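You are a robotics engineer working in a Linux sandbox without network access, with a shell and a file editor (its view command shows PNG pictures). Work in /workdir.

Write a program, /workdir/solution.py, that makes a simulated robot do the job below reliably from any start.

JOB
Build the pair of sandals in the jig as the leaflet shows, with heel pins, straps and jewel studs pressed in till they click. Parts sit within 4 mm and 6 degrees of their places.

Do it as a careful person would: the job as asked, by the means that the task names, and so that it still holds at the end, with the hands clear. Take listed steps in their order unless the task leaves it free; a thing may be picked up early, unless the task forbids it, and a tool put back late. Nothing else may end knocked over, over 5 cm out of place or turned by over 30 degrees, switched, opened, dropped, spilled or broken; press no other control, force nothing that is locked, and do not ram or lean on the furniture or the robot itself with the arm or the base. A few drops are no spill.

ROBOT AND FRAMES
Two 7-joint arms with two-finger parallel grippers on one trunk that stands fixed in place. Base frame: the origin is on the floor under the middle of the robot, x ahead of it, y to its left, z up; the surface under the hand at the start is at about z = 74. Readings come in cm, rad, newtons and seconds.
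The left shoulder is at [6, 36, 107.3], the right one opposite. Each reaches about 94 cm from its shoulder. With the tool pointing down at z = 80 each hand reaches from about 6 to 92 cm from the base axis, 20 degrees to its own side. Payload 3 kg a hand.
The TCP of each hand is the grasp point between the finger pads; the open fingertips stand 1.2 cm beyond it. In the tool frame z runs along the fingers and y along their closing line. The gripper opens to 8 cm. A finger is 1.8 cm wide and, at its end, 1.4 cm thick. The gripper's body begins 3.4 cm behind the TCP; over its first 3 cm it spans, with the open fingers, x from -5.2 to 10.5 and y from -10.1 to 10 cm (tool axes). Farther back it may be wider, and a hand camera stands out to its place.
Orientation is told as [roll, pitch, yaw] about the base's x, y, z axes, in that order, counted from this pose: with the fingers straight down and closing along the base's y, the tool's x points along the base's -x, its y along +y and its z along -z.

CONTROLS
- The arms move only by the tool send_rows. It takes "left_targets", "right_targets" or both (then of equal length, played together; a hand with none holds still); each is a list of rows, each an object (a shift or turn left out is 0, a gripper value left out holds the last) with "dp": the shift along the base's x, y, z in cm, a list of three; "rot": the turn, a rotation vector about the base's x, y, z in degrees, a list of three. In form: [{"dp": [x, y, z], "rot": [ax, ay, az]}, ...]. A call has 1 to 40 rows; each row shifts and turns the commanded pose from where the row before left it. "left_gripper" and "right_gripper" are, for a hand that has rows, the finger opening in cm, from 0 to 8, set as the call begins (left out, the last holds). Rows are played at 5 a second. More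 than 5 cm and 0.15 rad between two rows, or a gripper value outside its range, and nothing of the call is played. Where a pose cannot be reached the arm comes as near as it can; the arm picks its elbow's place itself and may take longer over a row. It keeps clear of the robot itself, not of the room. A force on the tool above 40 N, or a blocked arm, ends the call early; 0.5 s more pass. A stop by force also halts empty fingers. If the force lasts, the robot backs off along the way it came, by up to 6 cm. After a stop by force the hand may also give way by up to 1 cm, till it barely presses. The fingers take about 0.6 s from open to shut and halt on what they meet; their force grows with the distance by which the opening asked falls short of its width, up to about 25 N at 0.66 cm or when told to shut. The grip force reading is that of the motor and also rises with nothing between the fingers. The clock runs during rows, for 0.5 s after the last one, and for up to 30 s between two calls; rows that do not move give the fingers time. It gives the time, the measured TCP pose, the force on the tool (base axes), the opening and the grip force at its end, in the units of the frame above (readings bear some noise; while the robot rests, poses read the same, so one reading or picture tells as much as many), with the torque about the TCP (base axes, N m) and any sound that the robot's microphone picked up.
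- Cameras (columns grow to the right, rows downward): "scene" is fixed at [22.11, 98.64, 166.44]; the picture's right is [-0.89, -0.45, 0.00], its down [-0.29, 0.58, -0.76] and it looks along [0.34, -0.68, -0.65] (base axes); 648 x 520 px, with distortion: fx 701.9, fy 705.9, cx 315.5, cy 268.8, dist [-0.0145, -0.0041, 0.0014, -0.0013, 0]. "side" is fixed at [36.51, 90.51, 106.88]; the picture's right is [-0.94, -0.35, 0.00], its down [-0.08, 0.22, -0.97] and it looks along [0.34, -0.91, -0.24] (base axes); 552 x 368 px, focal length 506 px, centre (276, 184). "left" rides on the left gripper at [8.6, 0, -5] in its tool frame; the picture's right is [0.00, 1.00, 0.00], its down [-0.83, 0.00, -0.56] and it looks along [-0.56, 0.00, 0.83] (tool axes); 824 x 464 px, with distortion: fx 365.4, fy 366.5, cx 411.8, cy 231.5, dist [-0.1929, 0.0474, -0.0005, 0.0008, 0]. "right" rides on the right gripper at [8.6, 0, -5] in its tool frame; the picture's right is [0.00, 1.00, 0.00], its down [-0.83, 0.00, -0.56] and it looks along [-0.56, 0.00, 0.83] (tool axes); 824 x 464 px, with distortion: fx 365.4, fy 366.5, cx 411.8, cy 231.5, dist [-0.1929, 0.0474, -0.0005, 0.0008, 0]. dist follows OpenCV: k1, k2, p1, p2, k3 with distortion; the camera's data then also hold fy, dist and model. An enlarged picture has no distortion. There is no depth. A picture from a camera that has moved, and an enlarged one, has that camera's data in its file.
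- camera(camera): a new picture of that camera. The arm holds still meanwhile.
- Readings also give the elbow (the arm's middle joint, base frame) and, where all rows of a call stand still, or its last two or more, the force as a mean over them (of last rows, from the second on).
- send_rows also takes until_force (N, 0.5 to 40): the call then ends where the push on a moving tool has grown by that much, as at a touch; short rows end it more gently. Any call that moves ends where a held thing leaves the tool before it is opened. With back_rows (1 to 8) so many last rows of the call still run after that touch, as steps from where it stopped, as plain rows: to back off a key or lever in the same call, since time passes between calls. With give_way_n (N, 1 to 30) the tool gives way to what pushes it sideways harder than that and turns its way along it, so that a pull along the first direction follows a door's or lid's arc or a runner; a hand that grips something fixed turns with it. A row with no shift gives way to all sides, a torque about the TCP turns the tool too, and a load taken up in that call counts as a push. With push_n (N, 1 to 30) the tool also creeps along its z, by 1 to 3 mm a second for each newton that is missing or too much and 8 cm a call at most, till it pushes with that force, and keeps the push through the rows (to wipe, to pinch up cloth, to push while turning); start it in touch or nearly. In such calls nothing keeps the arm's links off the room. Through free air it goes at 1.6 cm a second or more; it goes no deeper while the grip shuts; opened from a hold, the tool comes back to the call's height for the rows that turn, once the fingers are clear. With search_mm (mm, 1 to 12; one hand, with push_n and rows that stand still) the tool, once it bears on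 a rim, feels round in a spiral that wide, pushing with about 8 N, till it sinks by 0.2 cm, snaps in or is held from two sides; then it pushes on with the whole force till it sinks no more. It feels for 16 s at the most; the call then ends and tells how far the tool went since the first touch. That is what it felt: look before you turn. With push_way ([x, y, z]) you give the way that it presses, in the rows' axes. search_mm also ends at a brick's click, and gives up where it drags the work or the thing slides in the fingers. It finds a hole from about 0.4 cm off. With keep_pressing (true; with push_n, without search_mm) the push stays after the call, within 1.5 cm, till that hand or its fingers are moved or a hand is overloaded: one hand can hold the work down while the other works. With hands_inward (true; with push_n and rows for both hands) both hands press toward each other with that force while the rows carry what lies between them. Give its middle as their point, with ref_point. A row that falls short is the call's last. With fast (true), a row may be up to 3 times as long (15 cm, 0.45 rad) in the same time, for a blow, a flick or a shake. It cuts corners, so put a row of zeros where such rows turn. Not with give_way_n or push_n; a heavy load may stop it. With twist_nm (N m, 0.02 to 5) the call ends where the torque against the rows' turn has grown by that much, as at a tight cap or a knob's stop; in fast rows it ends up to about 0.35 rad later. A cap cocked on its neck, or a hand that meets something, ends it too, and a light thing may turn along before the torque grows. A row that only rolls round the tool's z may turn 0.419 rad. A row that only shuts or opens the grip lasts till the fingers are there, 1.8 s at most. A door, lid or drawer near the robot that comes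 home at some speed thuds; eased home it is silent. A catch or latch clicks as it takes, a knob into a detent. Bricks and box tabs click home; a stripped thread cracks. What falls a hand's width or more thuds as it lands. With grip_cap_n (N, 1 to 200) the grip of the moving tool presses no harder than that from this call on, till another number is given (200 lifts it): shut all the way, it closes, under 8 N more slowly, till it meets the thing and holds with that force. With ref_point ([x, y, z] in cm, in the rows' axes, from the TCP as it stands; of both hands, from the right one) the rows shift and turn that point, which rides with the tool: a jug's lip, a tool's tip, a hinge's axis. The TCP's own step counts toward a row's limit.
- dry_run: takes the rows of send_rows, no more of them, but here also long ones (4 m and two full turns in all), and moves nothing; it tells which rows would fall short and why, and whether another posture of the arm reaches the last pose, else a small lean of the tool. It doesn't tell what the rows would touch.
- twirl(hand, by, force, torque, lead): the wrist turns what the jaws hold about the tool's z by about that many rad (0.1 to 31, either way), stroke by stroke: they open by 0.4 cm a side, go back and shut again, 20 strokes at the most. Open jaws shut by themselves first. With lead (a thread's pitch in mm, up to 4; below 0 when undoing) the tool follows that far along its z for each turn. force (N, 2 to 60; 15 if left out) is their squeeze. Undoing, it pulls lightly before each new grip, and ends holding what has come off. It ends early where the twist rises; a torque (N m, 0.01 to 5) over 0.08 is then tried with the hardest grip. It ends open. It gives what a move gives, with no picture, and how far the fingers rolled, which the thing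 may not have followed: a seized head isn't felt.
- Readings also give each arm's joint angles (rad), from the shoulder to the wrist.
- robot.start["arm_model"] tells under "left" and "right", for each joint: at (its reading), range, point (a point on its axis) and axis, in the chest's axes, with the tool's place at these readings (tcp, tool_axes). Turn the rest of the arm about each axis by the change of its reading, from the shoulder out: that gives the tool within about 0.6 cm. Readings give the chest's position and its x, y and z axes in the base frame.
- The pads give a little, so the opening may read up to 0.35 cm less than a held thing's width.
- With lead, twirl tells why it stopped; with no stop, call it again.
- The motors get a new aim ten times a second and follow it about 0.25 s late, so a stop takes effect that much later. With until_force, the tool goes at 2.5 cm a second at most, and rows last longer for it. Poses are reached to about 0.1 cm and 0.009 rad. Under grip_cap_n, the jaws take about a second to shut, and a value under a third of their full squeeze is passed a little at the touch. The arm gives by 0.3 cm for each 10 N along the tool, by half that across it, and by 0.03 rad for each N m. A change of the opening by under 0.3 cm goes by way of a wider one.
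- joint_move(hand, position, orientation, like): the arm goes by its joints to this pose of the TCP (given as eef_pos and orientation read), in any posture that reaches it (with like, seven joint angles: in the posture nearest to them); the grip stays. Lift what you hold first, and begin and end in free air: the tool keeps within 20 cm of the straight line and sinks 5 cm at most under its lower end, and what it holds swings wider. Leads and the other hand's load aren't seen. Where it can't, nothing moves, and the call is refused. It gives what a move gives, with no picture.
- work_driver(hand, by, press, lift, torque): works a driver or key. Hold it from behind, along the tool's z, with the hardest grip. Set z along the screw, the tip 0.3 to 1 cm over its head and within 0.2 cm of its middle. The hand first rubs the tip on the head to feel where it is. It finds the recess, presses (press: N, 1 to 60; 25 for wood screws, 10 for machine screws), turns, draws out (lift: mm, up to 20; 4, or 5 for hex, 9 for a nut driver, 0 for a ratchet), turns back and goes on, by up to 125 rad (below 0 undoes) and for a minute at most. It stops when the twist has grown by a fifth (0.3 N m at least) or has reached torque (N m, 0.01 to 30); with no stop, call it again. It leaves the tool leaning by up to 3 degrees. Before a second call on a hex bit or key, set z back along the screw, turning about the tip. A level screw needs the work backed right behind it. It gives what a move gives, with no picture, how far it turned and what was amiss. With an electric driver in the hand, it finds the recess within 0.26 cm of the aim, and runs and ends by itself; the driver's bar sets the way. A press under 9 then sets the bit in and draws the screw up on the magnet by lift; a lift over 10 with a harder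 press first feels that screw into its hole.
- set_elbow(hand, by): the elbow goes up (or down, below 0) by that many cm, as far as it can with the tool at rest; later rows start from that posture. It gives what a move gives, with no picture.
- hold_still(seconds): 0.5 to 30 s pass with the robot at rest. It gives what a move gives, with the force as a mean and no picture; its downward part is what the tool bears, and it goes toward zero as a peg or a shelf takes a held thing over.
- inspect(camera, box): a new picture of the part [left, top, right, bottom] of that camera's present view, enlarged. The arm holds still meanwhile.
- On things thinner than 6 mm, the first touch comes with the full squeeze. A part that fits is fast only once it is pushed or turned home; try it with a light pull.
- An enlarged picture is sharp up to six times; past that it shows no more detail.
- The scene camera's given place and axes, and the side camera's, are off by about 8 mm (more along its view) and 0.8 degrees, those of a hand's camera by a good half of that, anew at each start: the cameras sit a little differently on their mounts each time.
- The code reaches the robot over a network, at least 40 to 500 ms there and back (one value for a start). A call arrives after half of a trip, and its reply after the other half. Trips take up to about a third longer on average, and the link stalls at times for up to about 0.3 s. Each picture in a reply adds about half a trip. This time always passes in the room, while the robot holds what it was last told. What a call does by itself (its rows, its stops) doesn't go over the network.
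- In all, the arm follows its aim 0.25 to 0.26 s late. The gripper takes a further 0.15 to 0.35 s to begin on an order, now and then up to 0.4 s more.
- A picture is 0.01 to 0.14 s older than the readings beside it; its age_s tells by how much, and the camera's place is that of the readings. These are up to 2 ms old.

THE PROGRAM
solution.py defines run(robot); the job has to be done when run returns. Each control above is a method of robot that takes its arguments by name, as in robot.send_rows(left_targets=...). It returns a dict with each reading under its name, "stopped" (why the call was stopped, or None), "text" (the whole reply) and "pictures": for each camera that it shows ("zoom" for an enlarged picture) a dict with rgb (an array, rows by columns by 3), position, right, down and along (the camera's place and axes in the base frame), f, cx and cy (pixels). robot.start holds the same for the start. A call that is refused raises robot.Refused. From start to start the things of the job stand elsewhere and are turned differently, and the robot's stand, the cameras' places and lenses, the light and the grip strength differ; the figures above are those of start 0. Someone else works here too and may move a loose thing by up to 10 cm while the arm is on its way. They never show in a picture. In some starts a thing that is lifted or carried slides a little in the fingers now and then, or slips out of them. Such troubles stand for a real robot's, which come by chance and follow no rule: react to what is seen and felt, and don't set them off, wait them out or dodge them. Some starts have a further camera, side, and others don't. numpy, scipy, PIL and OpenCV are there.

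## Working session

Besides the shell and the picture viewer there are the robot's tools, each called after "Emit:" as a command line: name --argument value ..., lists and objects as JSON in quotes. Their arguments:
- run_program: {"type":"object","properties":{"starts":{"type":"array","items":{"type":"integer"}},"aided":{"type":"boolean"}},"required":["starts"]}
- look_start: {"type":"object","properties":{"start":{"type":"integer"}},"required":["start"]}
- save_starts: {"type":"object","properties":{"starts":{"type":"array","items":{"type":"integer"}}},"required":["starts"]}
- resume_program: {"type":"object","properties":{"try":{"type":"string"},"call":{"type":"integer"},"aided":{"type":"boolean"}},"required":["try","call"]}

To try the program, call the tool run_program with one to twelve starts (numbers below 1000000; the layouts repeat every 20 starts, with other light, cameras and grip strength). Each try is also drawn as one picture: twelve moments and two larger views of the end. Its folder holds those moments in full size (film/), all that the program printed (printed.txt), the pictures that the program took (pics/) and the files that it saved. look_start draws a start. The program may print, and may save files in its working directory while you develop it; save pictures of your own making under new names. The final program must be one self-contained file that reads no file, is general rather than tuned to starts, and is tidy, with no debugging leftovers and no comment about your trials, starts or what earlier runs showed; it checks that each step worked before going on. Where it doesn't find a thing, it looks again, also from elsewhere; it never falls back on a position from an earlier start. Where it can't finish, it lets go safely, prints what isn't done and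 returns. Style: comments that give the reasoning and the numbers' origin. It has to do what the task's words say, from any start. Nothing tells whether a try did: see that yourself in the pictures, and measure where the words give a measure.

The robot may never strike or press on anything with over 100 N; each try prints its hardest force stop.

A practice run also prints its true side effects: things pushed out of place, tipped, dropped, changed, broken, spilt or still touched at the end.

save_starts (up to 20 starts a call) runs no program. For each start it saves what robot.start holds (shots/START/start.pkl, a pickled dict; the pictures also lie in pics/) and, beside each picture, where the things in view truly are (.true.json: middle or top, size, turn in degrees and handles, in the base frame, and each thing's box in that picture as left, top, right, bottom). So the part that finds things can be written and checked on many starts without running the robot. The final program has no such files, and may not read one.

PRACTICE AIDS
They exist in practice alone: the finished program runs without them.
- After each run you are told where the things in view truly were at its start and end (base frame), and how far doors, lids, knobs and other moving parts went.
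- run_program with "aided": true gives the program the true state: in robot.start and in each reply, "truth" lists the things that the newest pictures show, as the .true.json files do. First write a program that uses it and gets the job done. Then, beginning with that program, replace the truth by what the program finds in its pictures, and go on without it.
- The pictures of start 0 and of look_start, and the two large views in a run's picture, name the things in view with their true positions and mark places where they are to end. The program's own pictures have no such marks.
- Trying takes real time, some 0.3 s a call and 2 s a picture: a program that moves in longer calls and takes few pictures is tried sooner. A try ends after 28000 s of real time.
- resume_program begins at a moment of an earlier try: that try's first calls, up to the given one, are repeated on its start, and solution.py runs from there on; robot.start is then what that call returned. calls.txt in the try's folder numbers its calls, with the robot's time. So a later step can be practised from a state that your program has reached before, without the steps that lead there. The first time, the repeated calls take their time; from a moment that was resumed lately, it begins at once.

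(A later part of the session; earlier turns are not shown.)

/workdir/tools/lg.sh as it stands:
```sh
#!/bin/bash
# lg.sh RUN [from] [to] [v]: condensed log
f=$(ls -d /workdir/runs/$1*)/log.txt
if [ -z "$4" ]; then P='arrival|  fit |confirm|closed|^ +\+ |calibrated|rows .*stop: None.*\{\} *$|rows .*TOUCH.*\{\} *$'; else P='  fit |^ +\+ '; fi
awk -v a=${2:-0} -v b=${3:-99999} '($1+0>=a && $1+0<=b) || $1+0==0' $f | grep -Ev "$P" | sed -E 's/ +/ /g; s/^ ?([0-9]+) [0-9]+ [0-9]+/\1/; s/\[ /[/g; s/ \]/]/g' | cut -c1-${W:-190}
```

```bash
cd /workdir; for s in 57 58 63 65 68; do echo "== $s"; grep "## [SN]\|SHOVE\|HANDOVER\|UNWIND" runs/023_start$s/log.txt | sed -E 's/ +/ /g' | cut -c1-170; done; W=230 tools/lg.sh 023_start65 100 135 v | grep -v "^left_\|^$"
```

```text
== 57
 71 145 532 UNWIND left [-2.59 0.61 2.1 2.54 -0.61 1.04 -0.06] [ -2.74 49.8 135.55]
 638 1218 1766 PLAN low strap [ -8.13 16.98 0.95 45.34 -89.89 167.43] -> low strap of the left sandal 8.1 r w6.2/7.2 th108 lean18 yaw32 c1.8 | l w1.8/2.2 th0 lean0 yaw-89
 660 1254 1805 UNWIND right [-2.57 0.63 2.09 2.53 -0.63 1.05 -0.05] [ -3.15 -50.37 135.14]
 700 1316 1888 ## Setback: the low strap slipped out of the right hand
 725 1380 1985 PLAN low strap [ 21.57 -16.26 1.36 -40.55 -89.94 129.88] -> low strap of the right sandal 6.1 r w0.2/1.2 th90 lean0 yaw179 c0.6 | l w6.2/7.2 th18 lean18 ya
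== 58
 117 251 647 UNWIND left [-2.58 0.63 2.1 2.54 -0.63 1.05 -0.04] [ -3.41 50.19 135.3 ]
 150 362 787 ## Setback: the heel tip doesn't lie as it did
 307 621 1046 ## Setback: the left sole won't go in
 448 859 1371 UNWIND right [ 1.76 0.45 -2.31 2.55 0.41 0.95 -0.85] [ 10.3 -26.27 138.09]
 475 919 1432 UNWIND right [-1.41 -0.46 0.87 2.55 0.43 0.95 -0.87] [ 10.69 -25.56 138.15]
== 63
 77 164 506 UNWIND left [-1.28 -0.43 0.75 2.57 0.36 0.92 -0.81] [ 9.33 26.7 138.7 ]
 119 302 683 UNWIND right [-1.28 -0.43 0.74 2.57 0.36 0.93 -0.81] [ 9.25 -26.98 138.54]
 294 596 985 PLAN shank [ 19.11 22.13 2.31 179.95 32.07 76.88] -> shank of the left sandal 5.3 l w1.5/2.5 th144 lean3 yaw76 c0.2 | r w1.5/2.5 th0 lean0 yaw-179 c1.0 HANDO
 312 634 1014 ## Setback: the hand met something on its way to the shank
 363 770 1158 PLAN shank [ -11.36 20.17 0.83 -89.97 0.21 -138.85] -> shank of the left sandal 5.4 r w0.2/1.2 th90 lean0 yaw9 c1.4 | l w1.5/2.5 th0 lean0 yaw0 c0.5 HANDOVE
 383 811 1202 UNWIND right [-2.61 0.62 2.12 2.55 -0.61 1.03 -0.06] [ -3.28 -49.59 135.23]
 516 1033 1489 PLAN pin [ 40.14 -28.65 1.68 -27.66 69.19 -15.47] -> pin of the right sandal 7.1 r w0.5/1.5 th108 lean36 yaw-166 c2.8 | l w3.4/4.4 th0 lean0 yaw-179 c0.0 H
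 683 1332 1834 UNWIND right [ 1.86 0.42 -2.4 2.57 0.36 0.92 -0.8 ] [ 9.24 -27.17 138.81]
 689 1358 1857 UNWIND right [-1.48 -0.53 0.93 2.56 0.52 0.98 -0.93] [ 11.4 -23.7 137.14]
 717 1411 1925 ## Setback: the stud doesn't lie as it did
 724 1431 1950 ## Setback: the stud doesn't lie as it did
== 65
 59 124 545 UNWIND right [-1.31 -0.44 0.78 2.57 0.38 0.93 -0.82] [ 9.51 -26.51 138.3 ]
 111 250 696 ## Setback: the fingers didn't close on the heel tip as they should
 238 484 930 UNWIND right [ 1.59 0.56 -2.14 2.55 0.56 1. -0.97] [ 12.82 -22.66 136.36]
 318 618 1069 UNWIND left [ 1.94 0.39 -2.48 2.56 0.3 0.91 -0.76] [ 8.39 28.77 138.88]
 358 690 1150 ## Setback: the hand met something on its way to the shank
 368 708 1170 ## Setback: the hand met something on its way to the shank
 462 868 1395 UNWIND left [-2.43 0.8 1.98 2.52 -0.8 1.16 0.08] [ -4.41 55.13 131.49]
 545 1050 1597 UNWIND right [ 1.61 0.57 -2.17 2.55 0.56 1. -0.96] [ 12.17 -22.69 136.46]
 716 1375 2009 ## Setback: the right footbed of the right sandal doesn't lie as it did
 775 1491 2135 UNWIND right [ 1.82 0.43 -2.37 2.57 0.38 0.93 -0.82] [ 9.77 -26.95 138.68]
 780 1502 2146 UNWIND left [ 1.73 0.47 -2.28 2.56 0.44 0.95 -0.87] [ 10.81 25.55 138.21]
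== 68
 87 172 570 UNWIND right [-2.58 0.64 2.09 2.54 -0.63 1.06 -0.04] [ -3.18 -50.26 134.72]
 259 482 922 SHOVE shank [ 7.16 40.83 0.63 0.03 -17.6 -177.96] left c2.9 [8. 0. 0.] 8 lean 4 [ 4.16 39.88 2.09 -179.69 -4.72 -100.29]
 293 551 986 UNWIND right [ 1.88 0.41 -2.42 2.56 0.35 0.93 -0.79] [ 9.11 -27.62 138.7 ]
 482 912 1420 ## Setback: the right camera can't get a view
 515 988 1509 UNWIND left [ 1.55 0.59 -2.11 2.54 0.59 1.03 -0.98] [ 13.28 22.01 135.88]
 571 1084 1609 UNWIND left [-2.67 0.55 2.16 2.55 -0.55 0.99 -0.11] [ -2.06 47.86 136.72]
 659 1206 1765 ## Setback: the low strap won't go in
 666 1222 1780 UNWIND right [ 1.64 0.54 -2.19 2.55 0.53 0.99 -0.93] [ 12.02 -23.38 136.71]
 674 1247 1803 UNWIND right [-1.39 -0.46 0.84 2.55 0.43 0.95 -0.86] [ 10.41 -26.02 138.13]
100 examined right sole [-12.99 8.27 0.83 -0. -17.32 89.99] 0.00 -> right sole [-12.97 8.35 1.44 -0.1 -14.1 90.03] 0.90 True ['v036', 'v037', 'v038']
101 PLAN heel tip [41.8 29.7 -0.04 0.09 0.06 51.75] -> None 14.8 l w3.3/4.3 th47 lean46 yaw152 c7.1 | l w3.3/4.3 th47 lean47 yaw-139 c6.0 
102 rows left 38 {'left_gripper': 4.287333965301514} stop: None F [0.6, 0.4, 1.0] op 4.23 {} 
102 arrival [0.02 0. -0.1 0.24 -0.25 0.09]
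103 confirm [0.01 -0.04 -0.16] [-0.04 0. 0.06]
104 rows left 4 {} stop: None F [-0.5, 0.6, 0.2] op 4.23 {} 
104 arrival [-0.08 -0.02 0.01 0.33 -0.25 -0.07]
105 rows left 10 {'until_force': 5} stop: stopped in row 10 (left hand): TOUCH F [-0.6, -0.5, 1.7] op 4.23 {} 
105 arrival [-0.09 0.05 -0.12 -0.36 0.04 -0.05]
106 rows left 2 {} stop: None F [-0.5, 0.1, 0.3] op 4.23 {} 
106 arrival [-0.06 0.05 0.03 -0.16 -0.27 0.28]
107 rows left 2 {} stop: None F [-0.6, -0.6, 1.3] op 4.23 {} 
107 arrival [0.03 -0.08 -0.03 0.02 0.06 -0.4]
108 rows left 2 {} stop: None F [0.4, 0.8, 0.7] op 4.23 {} 
108 arrival [0.02 -0.01 0.03 0.49 0.26 0.08]
109 rows left 3 {'left_gripper': 0.0} stop: None F [-0.4, 0.3, 2.1] op 0.43 {} 
110 rows left 3 {'left_gripper': 4.287333965301514} stop: None F [-0.4, 0.1, 0.6] op 4.23 {} 
111 rows left 6 {} stop: None F [0.3, 0.9, -0.5] op 4.23 {} 
111 arrival [-0.02 0.16 -0.07 0.08 0.23 -0.07]
111 ## Setback: the fingers didn't close on the heel tip as they should
112 rows left 27 {'left_gripper': 8.0} stop: None F [-0.3, 0.4, -0.2] op 7.99 {} 
112 arrival [-0.29 0.29 -0.09 -0.19 -0.28 0.12]
113 rows left 2 {} stop: None F [1.4, 0.1, 0.6] op 7.99 {} 
113 arrival [-0. -0.06 0.03 0.26 0.35 -0.04]
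115 rows left 10 {'left_gripper': 8.0} stop: None F [0.6, 0.1, -0.2] op 7.99 {} 
115 arrival [-0.1 -0.03 0.12 -0.45 -0.28 -0.17]
116 examined heel tip [41.76 29.7 0.02 0.07 0.02 51.59] 0.00 -> heel tip [41.71 28.56 0.05 0.07 -0.01 81.51] 0.97 True ['v039', 'v040', 'v041']
117 PLAN heel tip [41.71 28.56 0.05 0.07 -0.01 81.51] -> None 15.3 l w0.6/1.6 th48 lean48 yaw149 c6.6 | l w0.6/1.6 th48 lean48 yaw-142 c5.0 
118 rows left 26 {'left_gripper': 1.600000023841858} stop: None F [0.4, 0.6, 0.4] op 1.55 {} 
118 arrival [-0.18 0.06 0.07 0.42 0.25 0.18]
119 confirm [0.02 0.01 0.21] [-0.02 -0.01 0.02]
120 rows left 3 {} stop: None F [0.0, -0.8, -0.2] op 1.55 {} 
120 arrival [0.05 -0.16 -0.13 0.14 -0.13 0.17]
121 rows left 11 {'until_force': 5} stop: None F [0.4, 0.2, -0.8] op 1.55 {} 
121 arrival [0.12 0.1 0.11 -0.16 0.04 -0.18]
122 rows left 2 {} stop: None F [-0.1, 0.1, 0.3] op 1.55 {} 
122 arrival [-0. -0.03 -0.04 -0.12 0.04 -0.22]
123 rows left 3 {'left_gripper': 0.0} stop: None F [0.9, -0.1, 0.6] op 0.46 {} 
123 closed 0.46 of 0.60 grip 26.2 off [-0.02 -0.04 -0.05 -0.05 -0.13 -0.02]
124 rows left 6 {'until_force': 15} stop: None F [-0.1, 0.6, -0.4] op 0.46 {} 
124 arrival [-0.08 -0.01 0.04 0.11 0. 0.]
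125 load 0.96 [-0.05 -0.01 0.02] [0.86 0.16 0.41] ['v043']
126 rows left 2 {} stop: None F [0.1, -0.1, -0.6] op 0.45 {} 
127 rows left 40 {} stop: None F [0.0, 0.2, -1.4] op 0.45 {} 
128 rows left 9 {} stop: None F [0.2, 0.5, 0.0] op 0.46 {} 
128 arrival [0.16 0. -0.29 0.1 -0.03 -0.3]
129 rows left 10 {'until_force': 3} stop: stopped in row 9 (left hand): TOUCH F [0.3, -0.5, -0.2] op 0.46 {} 
129 arrival [0.1 -0.2 -0.06 -0.2 -0.03 -0.03]
129 let go at [-9.36 38.31 0.11 0.09 0.13 149.88]
130 rows left 3 {'left_gripper': 1.56} stop: None F [0.4, -0.7, -0.1] op 1.55 {} 
131 rows left 6 {} stop: None F [0.4, 0.2, 0.3] op 1.55 {} 
131 arrival [-0.12 -0.11 -0.02 0.11 -0. -0.]
132 rows left 19 {'left_gripper': 8.0} stop: None F [1.1, 0.9, -0.1] op 8.0 {} 
132 arrival [-0.1 0.05 -0.04 -0.4 -0.37 0.07]
134 rows left 19 {'left_gripper': 8.0} stop: None F [0.3, 0.5, 0.9] op 8.0 {} 
134 arrival [-0.1 -0.02 -0.04 0.04 0.46 0.02]
135 examined heel tip [-9.36 38.32 0. 0. 0. 149.88] 0.00 -> heel tip [-9.29 38.34 0.08 -0.06 -0.06 149.69] 0.97 True ['v043', 'v044', 'v045']
```

```bash
cd /workdir; grep -n "40 N\|above\|blocked" runs/023_start65/log.txt | sed -E 's/ +/ /g' | cut -c1-300; W=230 tools/lg.sh 023_start65 345 385 v | grep -v "^left_\|^$\|arrival"; echo; W=200 tools/lg.sh 023_start65 700 745 | grep -v "^left_\|^$"; grep "fit " runs/023_start65/log.txt | awk '$1>=710 && $1<=730'
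```

```text
639: 367 707 1168 rows right 10 {'until_force': 5} stop: stopped in row 10 (right hand): the force on the tool passed its limit at 40 N (the readings are from after the stop); the commanded pose is now the measured one F [0.4, -0.3, -1.4] op 2.47 {'stops so far': '1, the hardest at 40 N'} 
641: 368 708 1170 rows right 5 {} stop: None F [-0.2, -0.9, -0.7] op 2.47 {'stops so far': '1, the hardest at 40 N'} 
644: 369 711 1172 rows right 5 {'right_gripper': 8.0} stop: None F [-0.1, -0.5, 0.1] op 7.97 {'stops so far': '1, the hardest at 40 N'} 
646: 371 716 1177 rows right 18 {'right_gripper': 8.0} stop: None F [-0.4, 0.8, 0.4] op 7.97 {'stops so far': '1, the hardest at 40 N'} 
650: 374 720 1184 rows right 10 {'right_gripper': 2.5} stop: None F [-0.1, 0.6, -0.2] op 2.52 {'stops so far': '1, the hardest at 40 N'} 
654: 376 722 1187 rows right 4 {} stop: None F [-0.6, 0.5, -0.2] op 2.52 {'stops so far': '1, the hardest at 40 N'} 
656: 377 725 1189 rows right 11 {'until_force': 5} stop: None F [-0.7, 0.1, 0.2] op 2.52 {'stops so far': '1, the hardest at 40 N'} 
658: 378 727 1192 rows right 3 {'right_gripper': 0.0} stop: None F [0.6, 0.2, -0.1] op 1.44 {'stops so far': '1, the hardest at 40 N'} 
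660: 379 728 1194 rows right 6 {'until_force': 15} stop: None F [-0.3, -0.8, -0.6] op 1.44 {'stops so far': '1, the hardest at 40 N'} 
664: 381 732 1201 rows right 13 {} stop: None F [-0.7, 0.4, -0.2] op 1.44 {'stops so far': '1, the hardest at 40 N'} 
666: 382 733 1202 rows right 2 {} stop: None F [-1.1, 0.6, 0.2] op 1.44 {'stops so far': '1, the hardest at 40 N'} 
668: 384 737 1211 rows left 14 {'left_gripper': 8.0} stop: None F [-0.3, -0.9, 0.0] op 8.02 {'stops so far': '1, the hardest at 40 N'} 
674: 387 740 1220 rows right 4 {'until_force': 5} stop: None F [-0.1, 0.0, -0.6] op 1.44 {'stops so far': '1, the hardest at 40 N'} 
676: 388 740 1221 rows right 2 {} stop: None F [-0.1, 0.2, 0.0] op 1.44 {'stops so far': '1, the hardest at 40 N'} 
678: 389 742 1223 rows right 2 {} stop: None F [0.2, 0.3, -0.1] op 1.44 {'stops so far': '1, the hardest at 40 N'} 
680: 390 742 1224 rows right 2 {} stop: None F [-0.3, 0.4, -0.6] op 1.44 {'stops so far': '1, the hardest at 40 N'} 
682: 391 744 1226 rows right 6 {'until_force': 5} stop: None F [0.6, -0.4, -0.4] op 1.44 {'stops so far': '1, the hardest at 40 N'} 
685: 392 746 1228 rows right 3 {'right_gripper': 2.5} stop: None F [-0.7, -0.1, 0.3] op 2.46 {'stops so far': '1, the hardest at 40 N'} 
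686: 393 748 1229 rows right 6 {} stop: None F [-0.4, 0.1, 0.3] op 2.46 {'stops so far': '1, the hardest at 40 N'} 
693: 396 752 1237 rows left 14 {} stop: None F [0.7, 0.0, 0.7] op 8.02 {'stops so far': '1, the hardest at 40 N'} 
695: 397 757 1240 rows right 15 {} stop: None F [-0.3, 0.1, 0.0] op 2.46 {'stops so far': '1, the hardest at 40 N'} 
697: 398 760 1242 rows left 13 {'left_gripper': 8, 'right_gripper': 8} stop: None F [-0.9, 0.0, -0.1] op 8.02 {'stops so far': '1, the hardest at 40 N'} 
698: 401 763 1247 rows left 8 {'left_gripper': 8, 'right_gripper': 8} stop: None F [-0.3, 0.2, -0.5] op 8.02 {'stops so far': '1, the hardest at 40 N'} 
699: 404 765 1252 rows left 6 {'left_gripper': 8, 'right_gripper': 8} stop: None F [-0.3, 1.0, 0.4] op 8.02 {'stops so far': '1, the hardest at 40 N'} 
700: 407 768 1258 rows left 8 {'left_gripper': 8, 'right_gripper': 8} stop: None F [-0.4, -1.1, 0.6] op 8.02 {'stops so far': '1, the hardest at 40 N'} 
701: 410 770 1263 rows left 5 {'left_gripper': 8, 'right_gripper': 8} stop: None F [0.9, 0.3, 0.1] op 8.02 {'stops so far': '1, the hardest at 40 N'} 
702: 413 773 1268 rows left 6 {'left_gripper': 8, 'right_gripper': 8} stop: None F [0.0, -1.3, 0.3] op 8.02 {'stops so far': '1, the hardest at 40 N'} 
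703: 416 777 1274 rows left 11 {'left_gripper': 8, 'right_gripper': 8} stop: None F [0.6, 0.1, 0.5] op 8.02 {'stops so far': '1, the hardest at 40 N'} 
704: 419 780 1279 rows left 9 {'left_gripper': 8, 'right_gripper': 8} stop: None F [0.1, 0.6, -0.8] op 8.02 {'stops so far': '1, the hardest at 40 N'} 
705: 422 783 1285 rows left 8 {'left_gripper': 8, 'right_gripper': 8} stop: None F [0.6, -0.1, 0.2] op 8.02 {'stops so far': '1, the hardest at 40 N'} 
706: 425 789 1292 rows left 26 {'left_gripper': 8} stop: None F [0.2, 0.0, 0.5] op 8.02 {'stops so far': '1, the hardest at 40 N'} 
707: 427 795 1298 rows left 23 {'left_gripper': 8, 'right_gripper': 8} stop: None F [0.0, 0.6, 0.2] op 8.02 {'stops so far': '1, the hardest at 40 N'} 
711: 431 818 1336 rows left 5 {'left_gripper': 8.0} stop: None F [-1.2, 0.4, 0.1] op 8.02 {'stops so far': '1, the hardest at 40 N'} 
713: 432 819 1337 rows left 2 {} stop: None F [-0.1, 0.4, 0.0] op 8.02 {'stops so far': '1, the hardest at 40 N'} 
715: 435 825 1343 rows left 22 {'left_gripper': 8.0} stop: None F [0.0, 0.2, 0.4] op 8.02 {'stops so far': '1, the hardest at 40 N'} 
718: 437 831 1350 rows right 13 {} stop: None F [0.6, 0.9, 0.5] op 7.99 {'stops so far': '1, the hardest at 40 N'} 
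720: 438 832 1351 rows right 2 {} stop: None F [-0.9, -0.4, 0.9] op 7.99 {'stops so far': '1, the hardest at 40 N'} 
723: 440 836 1354 rows left 13 {'left_gripper': 6.470000000000001} stop: None F [0.5, -0.1, 0.4] op 6.51 {'stops so far': '1, the hardest at 40 N'} 
727: 442 838 1358 rows left 4 {} stop: None F [-0.8, -0.6, 1.0] op 6.51 {'stops so far': '1, the hardest at 40 N'} 
729: 443 840 1360 rows left 10 {'until_force': 5} stop: None F [-0.2, -0.4, 0.3] op 6.51 {'stops so far': '1, the hardest at 40 N'} 
731: 444 841 1360 rows left 2 {} stop: stopped in row 2 (left hand): the force on the tool passed its limit at 40 N (the readings are from after the stop); the commanded pose is now the measured one F [-0.2, -0.3, -0.3] op 6.51 {'stops so far': '2, the hardest at 40 N'} 
733: 445 843 1362 rows left 3 {'left_gripper': 0.0} stop: None F [0.2, 0.7, -0.2] op 5.41 {'stops so far': '2, the hardest at 40 N'} 
735: 446 845 1364 rows left 6 {'until_force': 15} stop: None F [0.2, 0.1, -0.9] op 5.41 {'stops so far': '2, the hardest at 40 N'} 
739: 448 848 1369 rows left 9 {} stop: None F [0.4, 0.0, 0.0] op 5.41 {'stops so far': '2, the hardest at 40 N'} 
741: 450 852 1374 rows right 17 {'right_gripper': 8.0} stop: None F [0.0, -0.5, -0.8] op 7.99 {'stops so far': '2, the hardest at 40 N'} 
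747: 453 855 1380 rows left 4 {'until_force': 5} stop: None F [-0.1, -0.1, -0.4] op 5.41 {'stops so far': '2, the hardest at 40 N'} 
749: 454 856 1381 rows left 2 {} stop: None F [0.0, 0.0, -0.7] op 5.41 {'stops so far': '2, the hardest at 40 N'} 
751: 455 857 1382 rows left 2 {} stop: None F [0.6, 1.2, -0.4] op 5.41 {'stops so far': '2, the hardest at 40 N'} 
753: 456 858 1383 rows left 2 {} stop: None F [-0.6, 0.3, -0.2] op 5.41 {'stops so far': '2, the hardest at 40 N'} 
755: 457 860 1385 rows left 8 {'until_force': 5} stop: stopped in row 8 (left hand): TOUCH F [-1.3, -0.2, -0.1] op 5.41 {'stops so far': '2, the hardest at 40 N'} 
758: 458 862 1387 rows left 3 {'left_gripper': 6.470000000000001} stop: None F [0.0, 0.0, 0.0] op 6.5 {'stops so far': '2, the hardest at 40 N'} 
759: 459 863 1389 rows left 6 {} stop: None F [0.5, 0.1, 0.3] op 6.5 {'stops so far': '2, the hardest at 40 N'} 
766: 462 868 1395 rows left 12 {} stop: None F [-0.2, 0.4, -0.7] op 6.5 {'stops so far': '2, the hardest at 40 N'} 
777: 465 876 1401 rows right 10 {'right_gripper': 6.470000000000001} stop: None F [-0.3, 0.0, 0.3] op 6.48 {'stops so far': '2, the hardest at 40 N'} 
781: 467 878 1405 rows right 3 {} stop: None F [0.4, 0.1, -0.1] op 6.48 {'stops so far': '2, the hardest at 40 N'} 
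783: 468 881 1407 rows right 11 {'until_force': 5} stop: stopped in row 11 (right hand): TOUCH F [0.8, 0.8, 0.3] op 6.48 {'stops so far': '2, the hardest at 40 N'} 
785: 469 882 1407 rows right 2 {} stop: None F [-0.4, 1.3, 0.5] op 6.48 {'stops so far': '2, the hardest at 40 N'} 
787: 470 884 1409 rows right 3 {'right_gripper': 0.0} stop: None F [-0.1, 0.0, -0.4] op 5.42 {'stops so far': '2, the hardest at 40 N'} 
789: 471 886 1410 rows right 6 {'until_force': 15} stop: None F [0.6, 0.1, -0.4] op 5.42 {'stops so far': '2, the hardest at 40 N'} 
793: 473 889 1416 rows right 11 {} stop: None F [0.0, 0.5, -0.8] op 5.42 {'stops so far': '2, the hardest at 40 N'} 
795: 475 894 1423 rows left 18 {'left_gripper': 8.0} stop: None F [0.5, -0.2, 0.4] op 7.99 {'stops so far': '2, the hardest at 40 N'} 
801: 478 896 1429 rows right 4 {'until_force': 5} stop: None F [0.5, 0.0, -0.7] op 5.42 {'stops so far': '2, the hardest at 40 N'} 
803: 479 897 1430 rows right 2 {} stop: None F [0.8, -0.2, 0.1] op 5.42 {'stops so far': '2, the hardest at 40 N'} 
805: 480 898 1431 rows right 2 {} stop: None F [-0.1, 0.1, -0.2] op 5.42 {'stops so far': '2, the hardest at 40 N'} 
807: 481 899 1432 rows right 2 {} stop: None F [-0.2, -0.4, -0.6] op 5.42 {'stops so far': '2, the hardest at 40 N'} 
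809: 482 901 1435 rows right 8 {'until_force': 5} stop: stopped in row 8 (right hand): TOUCH F [0.0, -0.1, 0.2] op 5.42 {'stops so far': '2, the hardest at 40 N'} 
812: 483 903 1437 rows right 3 {'right_gripper': 6.470000000000001} stop: None F [0.9, -0.4, 0.5] op 6.52 {'stops so far': '2, the hardest at 40 N'} 
813: 484 904 1438 rows right 6 {} stop: None F [-0.7, -0.5, -0.3] op 6.52 {'stops so far': '2, the hardest at 40 N'} 
820: 487 927 1470 rows right 25 {} stop: None F [-0.1, 0.6, -0.1] op 6.52 {'stops so far': '2, the hardest at 40 N'} 
822: 488 928 1472 rows right 2 {} stop: None F [-0.4, 0.1, 0.3] op 6.52 {'stops so far': '2, the hardest at 40 N'} 
825: 490 935 1477 rows left 31 {'left_gripper': 4.38} stop: None F [-1.0, 0.0, 0.0] op 4.41 {'stops so far': '2, the hardest at 40 N'} 
829: 492 937 1480 rows left 4 {} stop: None F [0.2, -0.7, 0.1] op 4.41 {'stops so far': '2, the hardest at 40 N'} 
831: 493 940 1482 rows left 11 {'until_force': 5} stop: None F [0.1, 1.2, 2.2] op 4.37 {'stops so far': '2, the hardest at 40 N'} 
833: 494 941 1482 rows left 2 {} stop: None F [-1.0, 1.3, 4.8] op 4.42 {'stops so far': '2, the hardest at 40 N'} 
835: 495 942 1483 rows left 3 {'left_gripper': 0.0} stop: None F [-0.2, 1.3, 3.6] op 3.23 {'stops so far': '2, the hardest at 40 N'} 
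837: 496 944 1485 rows left 6 {'until_force': 15} stop: None F [-0.6, -0.6, 0.2] op 3.23 {'stops so far': '2, the hardest at 40 N'} 
841: 498 953 1494 rows left 40 {} stop: None F [-0.8, 0.5, 0.5] op 3.23 {'stops so far': '2, the hardest at 40 N'} 
842: 499 954 1495 rows left 1 {} stop: None F [-0.3, 0.4, -0.2] op 3.23 {'stops so far': '2, the hardest at 40 N'} 
844: 501 958 1500 rows right 15 {'right_gripper': 8.0} stop: None F [-0.2, 0.0, -0.2] op 8.0 {'stops so far': '2, the hardest at 40 N'} 
846: 502 959 1501 rows right 2 {} stop: None F [0.1, -0.5, 0.1] op 8.0 {'stops so far': '2, the hardest at 40 N'} 
852: 505 961 1506 rows left 4 {'until_force': 5} stop: None F [-0.3, -0.5, -0.7] op 3.23 {'stops so far': '2, the hardest at 40 N'} 
854: 506 962 1507 rows left 2 {} stop: None F [-0.3, -0.3, 0.1] op 3.23 {'stops so far': '2, the hardest at 40 N'} 
856: 507 963 1508 rows left 2 {} stop: None F [0.2, 0.0, 0.6] op 3.23 {'stops so far': '2, the hardest at 40 N'} 
858: 508 964 1509 rows left 2 {} stop: None F [0.5, -0.4, 0.5] op 3.23 {'stops so far': '2, the hardest at 40 N'} 
860: 509 968 1513 rows left 18 {'until_force': 5} stop: None F [-0.4, 0.6, 0.4] op 3.23 {'stops so far': '2, the hardest at 40 N'} 
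863: 510 970 1515 rows left 3 {'left_gripper': 4.38} stop: None F [0.6, 0.5, 0.0] op 4.34 {'stops so far': '2, the hardest at 40 N'} 
864: 511 972 1516 rows left 6 {} stop: None F [0.4, -0.9, 0.2] op 4.34 {'stops so far': '2, the hardest at 40 N'} 
870: 514 977 1523 rows right 15 {} stop: None F [0.1, -0.4, -0.9] op 8.0 {'stops so far': '2, the hardest at 40 N'} 
872: 515 978 1524 rows right 2 {} stop: None F [-0.1, -0.5, 0.1] op 8.0 {'stops so far': '2, the hardest at 40 N'} 
874: 516 980 1526 rows left 7 {'left_gripper': 0.0} stop: None F [-0.2, -0.3, -0.3] op 0.0 {'stops so far': '2, the hardest at 40 N'} 
876: 517 981 1526 rows left 3 {} stop: None F [-0.6, -0.9, 1.0] op 0.0 {'stops so far': '2, the hardest at 40 N'} 
878: 518 984 1529 rows left 23 {'until_force': 5} stop: stopped in row 8 (left hand): TOUCH F [0.0, 0.1, 0.3] op 0.0 {'stops so far': '2, the hardest at 40 N'} 
880: 519 986 1532 rows left 10 {'push_n': 8} stop: None F [-3.8, -0.3, 7.7] op 0.0 {'stops so far': '2, the hardest at 40 N'} ('', [52.81, 12.23, 83.83])
881: 520 989 1535 rows left 10 {'push_n': 15} stop: None F [-3.8, -1.9, 11.0] op 0.0 {'stops so far': '2, the hardest at 40 N'} ('', [52.77, 12.23, 83.44])
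882: 521 991 1538 rows left 10 {'push_n': 15} stop: None F [-5.6, -0.6, 10.8] op 0.0 {'stops so far': '2, the hardest at 40 N'} ('', [52.71, 12.22, 82.49])
883: 522 994 1542 rows left 10 {'push_n': 22} stop: None F [-11.4, -1.0, 21.0] op 0.0 {'heard': 'snap', 'stops so far': '2, the hardest at 40 N'} ('', [52.65, 12.19, 81.57])
884: 523 995 1544 rows left 4 {} stop: None F [0.1, -1.1, 0.9] op 0.0 {'stops so far': '2, the hardest at 40 N'} 
886: 524 996 1544 rows left 2 {} stop: None F [-0.3, -0.2, 0.4] op 0.0 {'stops so far': '2, the hardest at 40 N'} 
888: 525 998 1545 rows left 2 {'left_gripper': 8.0} stop: None F [0.6, 0.1, -0.8] op 8.01 {'stops so far': '2, the hardest at 40 N'} 
889: 526 1004 1549 rows left 22 {} stop: None F [-0.3, -0.3, 0.4] op 8.01 {'stops so far': '2, the hardest at 40 N'} 
891: 527 1008 1552 rows right 19 {'right_gripper': 8.0} stop: None F [1.4, 0.3, -1.0] op 8.0 {'stops so far': '2, the hardest at 40 N'} 
900: 531 1023 1573 rows right 13 {'right_gripper': 4.38} stop: None F [-0.5, -0.2, 0.2] op 4.39 {'stops so far': '2, the hardest at 40 N'} 
904: 533 1025 1576 rows right 4 {} stop: None F [0.3, 1.0, -0.3] op 4.39 {'stops so far': '2, the hardest at 40 N'} 
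906: 534 1028 1578 rows right 11 {'until_force': 5} stop: None F [0.2, 0.6, -0.3] op 4.39 {'stops so far': '2, the hardest at 40 N'} 
908: 535 1029 1578 rows right 2 {} stop: None F [0.2, -0.1, 0.8] op 4.39 {'stops so far': '2, the hardest at 40 N'} 
910: 536 1031 1580 rows right 3 {'right_gripper': 0.0} stop: None F [-0.3, 0.6, 0.4] op 3.23 {'stops so far': '2, the hardest at 40 N'} 
912: 537 1032 1581 rows right 6 {'until_force': 15} stop: None F [0.6, 0.7, 0.0] op 3.23 {'stops so far': '2, the hardest at 40 N'} 
916: 539 1034 1584 rows right 2 {} stop: None F [-1.0, 0.9, -0.9] op 3.23 {'stops so far': '2, the hardest at 40 N'} 
917: 540 1039 1590 rows right 18 {} stop: None F [0.1, 0.2, -0.5] op 3.23 {'stops so far': '2, the hardest at 40 N'} 
919: 541 1042 1592 rows right 9 {'until_force': 3} stop: None F [-0.5, 0.7, 0.3] op 3.23 {'stops so far': '2, the hardest at 40 N'} 
922: 542 1043 1593 rows right 3 {'right_gripper': 4.33} stop: None F [-0.2, -0.4, -0.5] op 4.32 {'stops so far': '2, the hardest at 40 N'} 
923: 543 1045 1594 rows right 6 {} stop: None F [0.7, 0.1, 0.0] op 4.32 {'stops so far': '2, the hardest at 40 N'} 
925: 544 1049 1596 rows right 13 {} stop: None F [0.2, 1.0, 0.5] op 4.32 {'stops so far': '2, the hardest at 40 N'} 
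< truncated lines 114-264 >
1337: 771 1483 2128 rows right 10 {'push_n': 8} stop: None F [-1.0, -1.0, 6.9] op 0.02 {'stops so far': '2, the hardest at 40 N'} ('', [68.45, 2.11, 79.99])
1338: 772 1484 2130 rows right 4 {} stop: None F [-0.3, -0.5, -0.2] op 0.02 {'stops so far': '2, the hardest at 40 N'} 
1340: 773 1485 2131 rows right 2 {} stop: None F [-0.7, -0.7, -0.2] op 0.02 {'stops so far': '2, the hardest at 40 N'} 
1342: 774 1487 2132 rows right 2 {'right_gripper': 8.0} stop: None F [-0.4, 0.1, 0.9] op 8.01 {'stops so far': '2, the hardest at 40 N'} 
1343: 775 1491 2135 rows right 16 {} stop: None F [-0.2, 0.3, 0.4] op 8.01 {'stops so far': '2, the hardest at 40 N'} 
1353: 777 1498 2140 rows left 4 {'left_gripper': 8.0} stop: None F [-0.9, 0.8, 0.2] op 8.01 {'stops so far': '2, the hardest at 40 N'} 
1361: 780 1502 2146 rows left 12 {} stop: None F [0.6, 0.1, -1.4] op 8.01 {'stops so far': '2, the hardest at 40 N'} 
1373: 783 1512 2154 rows left 9 {'left_gripper': 3.0} stop: None F [1.0, 0.2, -0.1] op 3.01 {'stops so far': '2, the hardest at 40 N'} 
1377: 785 1514 2157 rows left 3 {} stop: None F [0.3, -0.2, 0.6] op 3.01 {'stops so far': '2, the hardest at 40 N'} 
1379: 786 1516 2158 rows left 10 {'until_force': 5} stop: None F [0.2, 0.8, -0.5] op 3.01 {'stops so far': '2, the hardest at 40 N'} 
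1381: 787 1518 2160 rows left 3 {'left_gripper': 0.0} stop: None F [-1.2, 0.8, 0.5] op 1.87 {'stops so far': '2, the hardest at 40 N'} 
1383: 788 1520 2161 rows left 6 {'until_force': 15} stop: None F [1.1, -0.5, -0.2] op 1.87 {'stops so far': '2, the hardest at 40 N'} 
1387: 790 1525 2167 rows left 20 {} stop: None F [-0.7, 0.1, -0.3] op 1.87 {'stops so far': '2, the hardest at 40 N'} 
1389: 792 1528 2170 rows right 13 {'right_gripper': 8.0} stop: None F [0.3, -0.1, -0.5] op 8.01 {'stops so far': '2, the hardest at 40 N'} 
1391: 793 1529 2171 rows right 2 {} stop: None F [-0.1, 0.3, 0.6] op 8.01 {'stops so far': '2, the hardest at 40 N'} 
1397: 796 1531 2176 rows left 4 {'until_force': 5} stop: None F [-1.0, 0.2, 0.6] op 1.87 {'stops so far': '2, the hardest at 40 N'} 
1399: 797 1532 2177 rows left 2 {} stop: None F [0.0, -1.0, -0.2] op 1.87 {'stops so far': '2, the hardest at 40 N'} 
1401: 798 1533 2178 rows left 2 {} stop: None F [0.7, -0.1, -0.9] op 1.87 {'stops so far': '2, the hardest at 40 N'} 
1403: 799 1536 2182 rows left 8 {'until_force': 5} stop: None F [0.4, -0.1, 2.3] op 1.87 {'stops so far': '2, the hardest at 40 N'} 
1406: 800 1537 2185 rows left 3 {'left_gripper': 3.0} stop: None F [-0.2, -0.7, 0.7] op 2.95 {'stops so far': '2, the hardest at 40 N'} 
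1407: 801 1539 2187 rows left 6 {} stop: None F [-0.5, -0.3, 0.3] op 2.94 {'stops so far': '2, the hardest at 40 N'} 
1413: 805 1542 2192 rows left 5 {'left_gripper': 0.0} stop: None F [-1.1, 0.4, 0.5] op 0.0 {'stops so far': '2, the hardest at 40 N'} 
1415: 806 1543 2193 rows left 3 {} stop: None F [0.5, -0.6, 1.1] op 0.0 {'stops so far': '2, the hardest at 40 N'} 
1417: 807 1545 2195 rows left 8 {'until_force': 5} stop: stopped in row 7 (left hand): TOUCH F [-0.9, 0.2, 0.2] op 0.0 {'heard': 'snap', 'stops so far': '2, the hardest at 40 N'} 
1419: 808 1548 2200 rows left 10 {'push_n': 8} stop: None F [-2.8, 1.6, 8.0] op 0.0 {'stops so far': '2, the hardest at 40 N'} ('', [64.51, 11.89, 82.64])
1420: 809 1549 2201 rows left 4 {} stop: None F [-0.2, -0.2, 0.0] op 0.0 {'stops so far': '2, the hardest at 40 N'} 
1422: 810 1551 2202 rows left 2 {'left_gripper': 8.0} stop: None F [-0.2, -0.1, -0.5] op 7.99 {'stops so far': '2, the hardest at 40 N'} 
1423: 811 1556 2205 rows left 18 {} stop: None F [-0.3, -0.7, 0.3] op 7.99 {'stops so far': '2, the hardest at 40 N'} 
1425: 812 1558 2207 rows right 7 {'right_gripper': 8.0} stop: None F [-0.1, 0.3, 0.5] op 8.01 {'stops so far': '2, the hardest at 40 N'} 
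1434: 816 1563 2214 rows right 13 {'right_gripper': 3.0} stop: None F [0.0, 0.9, -0.9] op 3.0 {'stops so far': '2, the hardest at 40 N'} 
1438: 818 1564 2218 rows right 3 {} stop: None F [-0.3, -0.5, 0.3] op 3.0 {'stops so far': '2, the hardest at 40 N'} 
1440: 819 1567 2219 rows right 11 {'until_force': 5} stop: None F [-0.2, 0.0, -0.6] op 3.0 {'stops so far': '2, the hardest at 40 N'} 
1442: 820 1569 2220 rows right 3 {'right_gripper': 0.0} stop: None F [0.1, -0.3, 0.2] op 1.82 {'stops so far': '2, the hardest at 40 N'} 
1444: 821 1571 2222 rows right 6 {'until_force': 15} stop: None F [0.6, 1.3, 0.2] op 1.82 {'stops so far': '2, the hardest at 40 N'} 
1448: 823 1573 2226 rows right 8 {} stop: None F [-0.4, -0.3, 0.2] op 1.82 {'stops so far': '2, the hardest at 40 N'} 
1450: 825 1578 2231 rows left 18 {'left_gripper': 8.0} stop: None F [-0.1, 0.4, -0.7] op 7.99 {'stops so far': '2, the hardest at 40 N'} 
1452: 826 1579 2232 rows left 2 {} stop: None F [0.1, -0.2, -0.2] op 7.99 {'stops so far': '2, the hardest at 40 N'} 
1458: 829 1581 2237 rows right 4 {'until_force': 5} stop: None F [0.7, -0.1, 0.6] op 1.82 {'stops so far': '2, the hardest at 40 N'} 
1460: 830 1582 2238 rows right 2 {} stop: None F [-0.8, -0.2, -0.2] op 1.82 {'stops so far': '2, the hardest at 40 N'} 
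1462: 831 1583 2239 rows right 2 {} stop: None F [0.2, 0.9, -0.1] op 1.82 {'stops so far': '2, the hardest at 40 N'} 
1464: 832 1584 2241 rows right 2 {} stop: None F [0.4, -0.4, -0.2] op 1.82 {'stops so far': '2, the hardest at 40 N'} 
1466: 833 1586 2245 rows right 9 {'until_force': 5} stop: None F [-1.6, -0.6, 0.6] op 1.82 {'heard': 'snap', 'stops so far': '2, the hardest at 40 N'} 
1469: 834 1588 2247 rows right 3 {'right_gripper': 3.0} stop: None F [0.4, 0.8, 0.6] op 3.04 {'stops so far': '2, the hardest at 40 N'} 
1470: 835 1590 2248 rows right 6 {} stop: None F [0.1, -0.6, -0.5] op 3.04 {'stops so far': '2, the hardest at 40 N'} 
1477: 838 1597 2256 rows right 28 {} stop: None F [0.6, -0.9, -0.5] op 3.04 {'stops so far': '2, the hardest at 40 N'} 
1479: 839 1599 2258 rows left 5 {'left_gripper': 8.0} stop: None F [-0.4, -0.4, -0.6] op 7.99 {'stops so far': '2, the hardest at 40 N'} 
1481: 841 1604 2263 rows left 16 {'left_gripper': 8.0} stop: None F [-0.1, -0.4, -0.2] op 7.99 {'stops so far': '2, the hardest at 40 N'} 
1488: 843 1606 2267 rows left 4 {'left_gripper': 8.0} stop: None F [0.7, 0.3, 0.0] op 7.99 {'stops so far': '2, the hardest at 40 N'} 
1490: 845 1611 2272 rows left 16 {'left_gripper': 8.0} stop: None F [-0.4, -0.2, 0.0] op 7.99 {'stops so far': '2, the hardest at 40 N'} 
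1497: 847 1616 2278 rows left 19 {} stop: None F [0.1, -0.1, 0.1] op 7.99 {'stops so far': '2, the hardest at 40 N'} 
345 seat [0.03 0.07] [0.02 5.03 5.26 0.62 0.03 -0.4] wanted [0.03 5.01 5.2 0. 0. -0.04]
345 ## Done: shank of the left sandal
347 rows right 8 {'right_gripper': 8.0} stop: None F [0.7, -0.2, 0.7] op 7.98 {} 
350 rows right 18 {'right_gripper': 8.0} stop: None F [0.1, 0.9, 0.4] op 7.98 {} 
351 examined shank [-2.91 -36.72 5.52 17.06 15.31 -39.72] 0.81 -> shank [-2.9 -36.72 5.49 17.06 15.33 -39.76] 0.84 True ['v097', 'v098', 'v099']
352 rows left 25 {} stop: None F [0.2, 0.1, 0.5] op 2.57 {} 
353 PLAN shank [-2.9 -36.72 5.49 17.06 15.33 -39.76] -> shank of the right sandal 2.4 r w1.5/2.5 th0 lean22 yaw-39 c1.1 | r w1.5/2.5 th0 lean0 yaw0 c0.4 
354 rows right 6 {'right_gripper': 2.5} stop: None F [-1.0, 0.7, -0.3] op 2.49 {} 
355 confirm [0.02 0.08 0.05] [0. 0. -0.]
356 rows right 4 {} stop: None F [0.3, -0.5, 0.2] op 2.49 {} 
357 rows right 11 {'until_force': 5} stop: stopped in row 11 (right hand): TOUCH F [0.7, -0.4, 0.6] op 2.49 {} 
358 rows right 6 {} stop: None F [0.4, -0.2, 0.4] op 2.49 {} 
358 ## Setback: the hand met something on its way to the shank
359 rows right 4 {'right_gripper': 8.0} stop: None F [0.1, -0.3, -0.2] op 7.98 {} 
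361 rows right 27 {'right_gripper': 8.0} stop: None F [-0.6, 0.0, -1.3] op 7.98 {} 
362 examined shank [-2.9 -36.72 5.49 17.02 15.4 -39.72] 0.00 -> shank [-2.93 -36.7 5.48 16.72 15.39 -39.68] 0.77 True ['v100', 'v101', 'v102']
363 PLAN shank [-2.93 -36.7 5.48 16.72 15.39 -39.68] -> shank of the right sandal 2.3 r w1.5/2.5 th0 lean22 yaw140 c1.1 | r w1.5/2.5 th0 lean0 yaw179 c0.4 
364 rows right 4 {'right_gripper': 2.5} stop: None F [0.0, -0.5, -0.9] op 2.47 {} 
365 confirm [0.15 -0.02 0.08] [-0.06 0.02 -0.04]
366 rows right 4 {} stop: None F [0.2, -0.8, -0.6] op 2.47 {} 
367 rows right 10 {'until_force': 5} stop: stopped in row 10 (right hand): the force on the tool passed its limit at 40 N (the readings are from after the stop); the commanded pose is now the measured one F [0.4, -0.3, -1.4] op 2.
368 rows right 5 {} stop: None F [-0.2, -0.9, -0.7] op 2.47 {'stops so far': '1, the hardest at 40 N'} 
368 ## Setback: the hand met something on its way to the shank
369 rows right 5 {'right_gripper': 8.0} stop: None F [-0.1, -0.5, 0.1] op 7.97 {'stops so far': '1, the hardest at 40 N'} 
371 rows right 18 {'right_gripper': 8.0} stop: None F [-0.4, 0.8, 0.4] op 7.97 {'stops so far': '1, the hardest at 40 N'} 
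372 examined shank [-2.99 -36.69 5.44 16.85 15.47 -39.56] 0.00 -> shank [-2.91 -36.69 5.5 17.23 15.15 -39.8] 0.86 True ['v103', 'v104', 'v105']
373 PLAN shank [-2.91 -36.69 5.5 17.23 15.15 -39.8] -> shank of the right sandal 2.4 r w1.5/2.5 th0 lean22 yaw-39 c1.1 | r w1.5/2.5 th0 lean0 yaw0 c0.5 
374 rows right 10 {'right_gripper': 2.5} stop: None F [-0.1, 0.6, -0.2] op 2.52 {'stops so far': '1, the hardest at 40 N'} 
375 confirm [0.28 0.04 0.12] [-0.01 -0.02 0.02]
376 rows right 4 {} stop: None F [-0.6, 0.5, -0.2] op 2.52 {'stops so far': '1, the hardest at 40 N'} 
377 rows right 11 {'until_force': 5} stop: None F [-0.7, 0.1, 0.2] op 2.52 {'stops so far': '1, the hardest at 40 N'} 
378 rows right 3 {'right_gripper': 0.0} stop: None F [0.6, 0.2, -0.1] op 1.44 {'stops so far': '1, the hardest at 40 N'} 
378 closed 1.44 of 1.50 grip 26.5 off [-0.03 -0.04 -0.01 -0.24 0.61 0.08]
379 rows right 6 {'until_force': 15} stop: None F [-0.3, -0.8, -0.6] op 1.44 {'stops so far': '1, the hardest at 40 N'} 
380 load 0.85 [-0.04 -0.02 0.02] [-0.33 0.09 0.37] ['v107']
381 rows right 13 {} stop: None F [-0.7, 0.4, -0.2] op 1.44 {'stops so far': '1, the hardest at 40 N'} 
382 rows right 2 {} stop: None F [-1.1, 0.6, 0.2] op 1.44 {'stops so far': '1, the hardest at 40 N'} 
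384 rows left 14 {'left_gripper': 8.0} stop: None F [-0.3, -0.9, 0.0] op 8.02 {'stops so far': '1, the hardest at 40 N'} 

700 examined low strap [-8.85 -17. 0.92 -0. -0. 0.37] 0.00 -> low strap [-8.9 -16.99 1.08 0.01 -0.03 -0.1] 0.80 True ['v192', 'v193', 'v194']
701 PLAN low strap [-8.9 -16.99 1.08 0.01 -0.03 -0.1] -> low strap of the right sandal 0.9 r w6.2/7.2 th0 lean0 yaw0 c0.0 | r w6.2/7.2 th0 lean0 yaw0 c0.6 
702 rows right 31 {'right_gripper': 7.16} stop: None F [0.7, -0.4, 0.5] op 7.22 {'stops so far': '2, the hardest at 40 N'} 
704 rows right 3 {} stop: None F [-0.3, -0.5, -0.2] op 7.22 {'stops so far': '2, the hardest at 40 N'} 
705 rows right 10 {'until_force': 5} stop: None F [0.4, -0.5, 0.3] op 7.22 {'stops so far': '2, the hardest at 40 N'} 
706 rows right 2 {} stop: None F [0.3, -0.4, 0.0] op 7.22 {'stops so far': '2, the hardest at 40 N'} 
707 rows right 2 {} stop: None F [-0.6, 0.2, 0.0] op 7.22 {'stops so far': '2, the hardest at 40 N'} 
708 rows right 2 {} stop: None F [-0.9, -0.2, 0.2] op 7.22 {'stops so far': '2, the hardest at 40 N'} 
709 rows right 3 {'right_gripper': 0.0} stop: None F [0.4, -0.1, -0.5] op 6.08 {'stops so far': '2, the hardest at 40 N'} 
710 rows right 6 {'until_force': 15} stop: None F [-0.4, -0.5, -0.3] op 6.08 {'stops so far': '2, the hardest at 40 N'} 
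711 load 0.78 [-0.01 0.01 0.05] [0.03 5.56 0.1] ['v196']
712 rows right 12 {} stop: None F [0.4, -0.5, 0.7] op 6.08 {'stops so far': '2, the hardest at 40 N'} 
714 rows left 17 {'left_gripper': 8.0} stop: None F [0.1, 0.9, 0.6] op 8.01 {'stops so far': '2, the hardest at 40 N'} 
716 load 0.80 [0.04 0.01 -0.] [-1.4 -5.08 -1.3] ['v197', 'v198']
716 ## Setback: the right footbed of the right sandal doesn't lie as it did
717 rows right 2 {} stop: None F [-0.4, 0.1, 0.2] op 6.08 {'stops so far': '2, the hardest at 40 N'} 
719 rows right 12 {} stop: None F [-1.0, 0.2, -0.5] op 6.08 {'stops so far': '2, the hardest at 40 N'} 
720 rows right 2 {} stop: None F [0.3, -0.1, -0.5] op 6.08 {'stops so far': '2, the hardest at 40 N'} 
721 rows right 9 {'until_force': 3} stop: stopped in row 8 (right hand): TOUCH F [-0.7, -0.6, 0.4] op 6.08 {'stops so far': '2, the hardest at 40 N'} 
721 let go at [-8.88 -17.05 1.12 0.04 -0.3 -0.12]
722 rows right 3 {'right_gripper': 7.18} stop: None F [-0.6, 0.1, 0.0] op 7.22 {'stops so far': '2, the hardest at 40 N'} 
723 rows right 6 {} stop: None F [0.9, 0.6, 0.6] op 7.22 {'stops so far': '2, the hardest at 40 N'} 
724 rows right 13 {} stop: None F [-0.3, 0.0, 0.1] op 7.22 {'stops so far': '2, the hardest at 40 N'} 
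725 rows left 14 {'left_gripper': 8.0} stop: None F [1.3, 0.4, -0.6] op 8.01 {'stops so far': '2, the hardest at 40 N'} 
727 rows left 14 {'left_gripper': 8.0} stop: None F [0.3, 1.5, 0.4] op 8.01 {'stops so far': '2, the hardest at 40 N'} 
728 examined pin [0.06 -4.94 5.95 0.28 -0.79 -134.78] 0.00 -> pin [0.09 -4.94 5.97 -0.01 -0.05 -130.84] 0.89 True ['v198', 'v199', 'v200']
729 rows left 17 {} stop: None F [-0.5, 0.3, 0.6] op 8.01 {'stops so far': '2, the hardest at 40 N'} 
730 rows right 13 {'right_gripper': 8.0} stop: None F [0.5, 0.1, 0.6] op 7.99 {'stops so far': '2, the hardest at 40 N'} 
731 rows right 2 {} stop: None F [-0.4, 1.0, -0.5] op 7.99 {'stops so far': '2, the hardest at 40 N'} 
733 rows right 28 {'right_gripper': 8.0} stop: None F [-0.4, 1.0, -0.3] op 7.99 {'stops so far': '2, the hardest at 40 N'} 
734 examined low strap [-8.89 -17.05 0.92 -0. 0. -0.12] 0.00 -> low strap [-8.86 -17.08 1.08 0.03 -0.01 -1.49] 0.91 True ['v200', 'v201', 'v202']
735 rows right 6 {'right_gripper': 8.0} stop: None F [0.2, 0.2, -0.5] op 7.99 {'stops so far': '2, the hardest at 40 N'} 
737 rows right 19 {'right_gripper': 8.0} stop: None F [0.2, 0.3, 0.4] op 7.99 {'stops so far': '2, the hardest at 40 N'} 
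738 examined tall strap [12. -4.88 1.97 0.15 -0.02 179.31] 0.00 -> tall strap [11.94 -4.92 1.97 0.01 -0.09 179.91] 0.82 True ['v202', 'v203', 'v204']
739 rows right 7 {'right_gripper': 8.0} stop: None F [-0.5, -0.3, 0.1] op 7.99 {'stops so far': '2, the hardest at 40 N'} 
741 rows right 16 {'right_gripper': 8.0} stop: None F [0.3, -0.1, 0.0] op 7.99 {'stops so far': '2, the hardest at 40 N'} 
742 examined right footbed [0.06 -4.92 5.44 -0.02 -0.2 -0.13] 0.00 -> right footbed [0.07 -4.91 5.47 -0.07 -0.08 0.32] 0.80 True ['v204', 'v205', 'v206']
743 PLAN low strap [-8.86 -17.08 1.08 0.03 -0.01 -1.49] -> low strap of the right sandal 1.1 r w6.2/7.2 th0 lean0 yaw-1 c0.0 | r w6.2/7.2 th0 lean0 yaw0 c0.2 
744 rows right 31 {'right_gripper': 7.16} stop: None F [1.1, -0.5, -0.1] op 7.22 {'stops so far': '2, the hardest at 40 N'} 
 711 1367 1992          fit measure_load 0.78 0.82 
 716 1375 2008          fit measure_load 0.80 0.70 
 716 1375 2009          fit measure_both 0.32 0.31 
```

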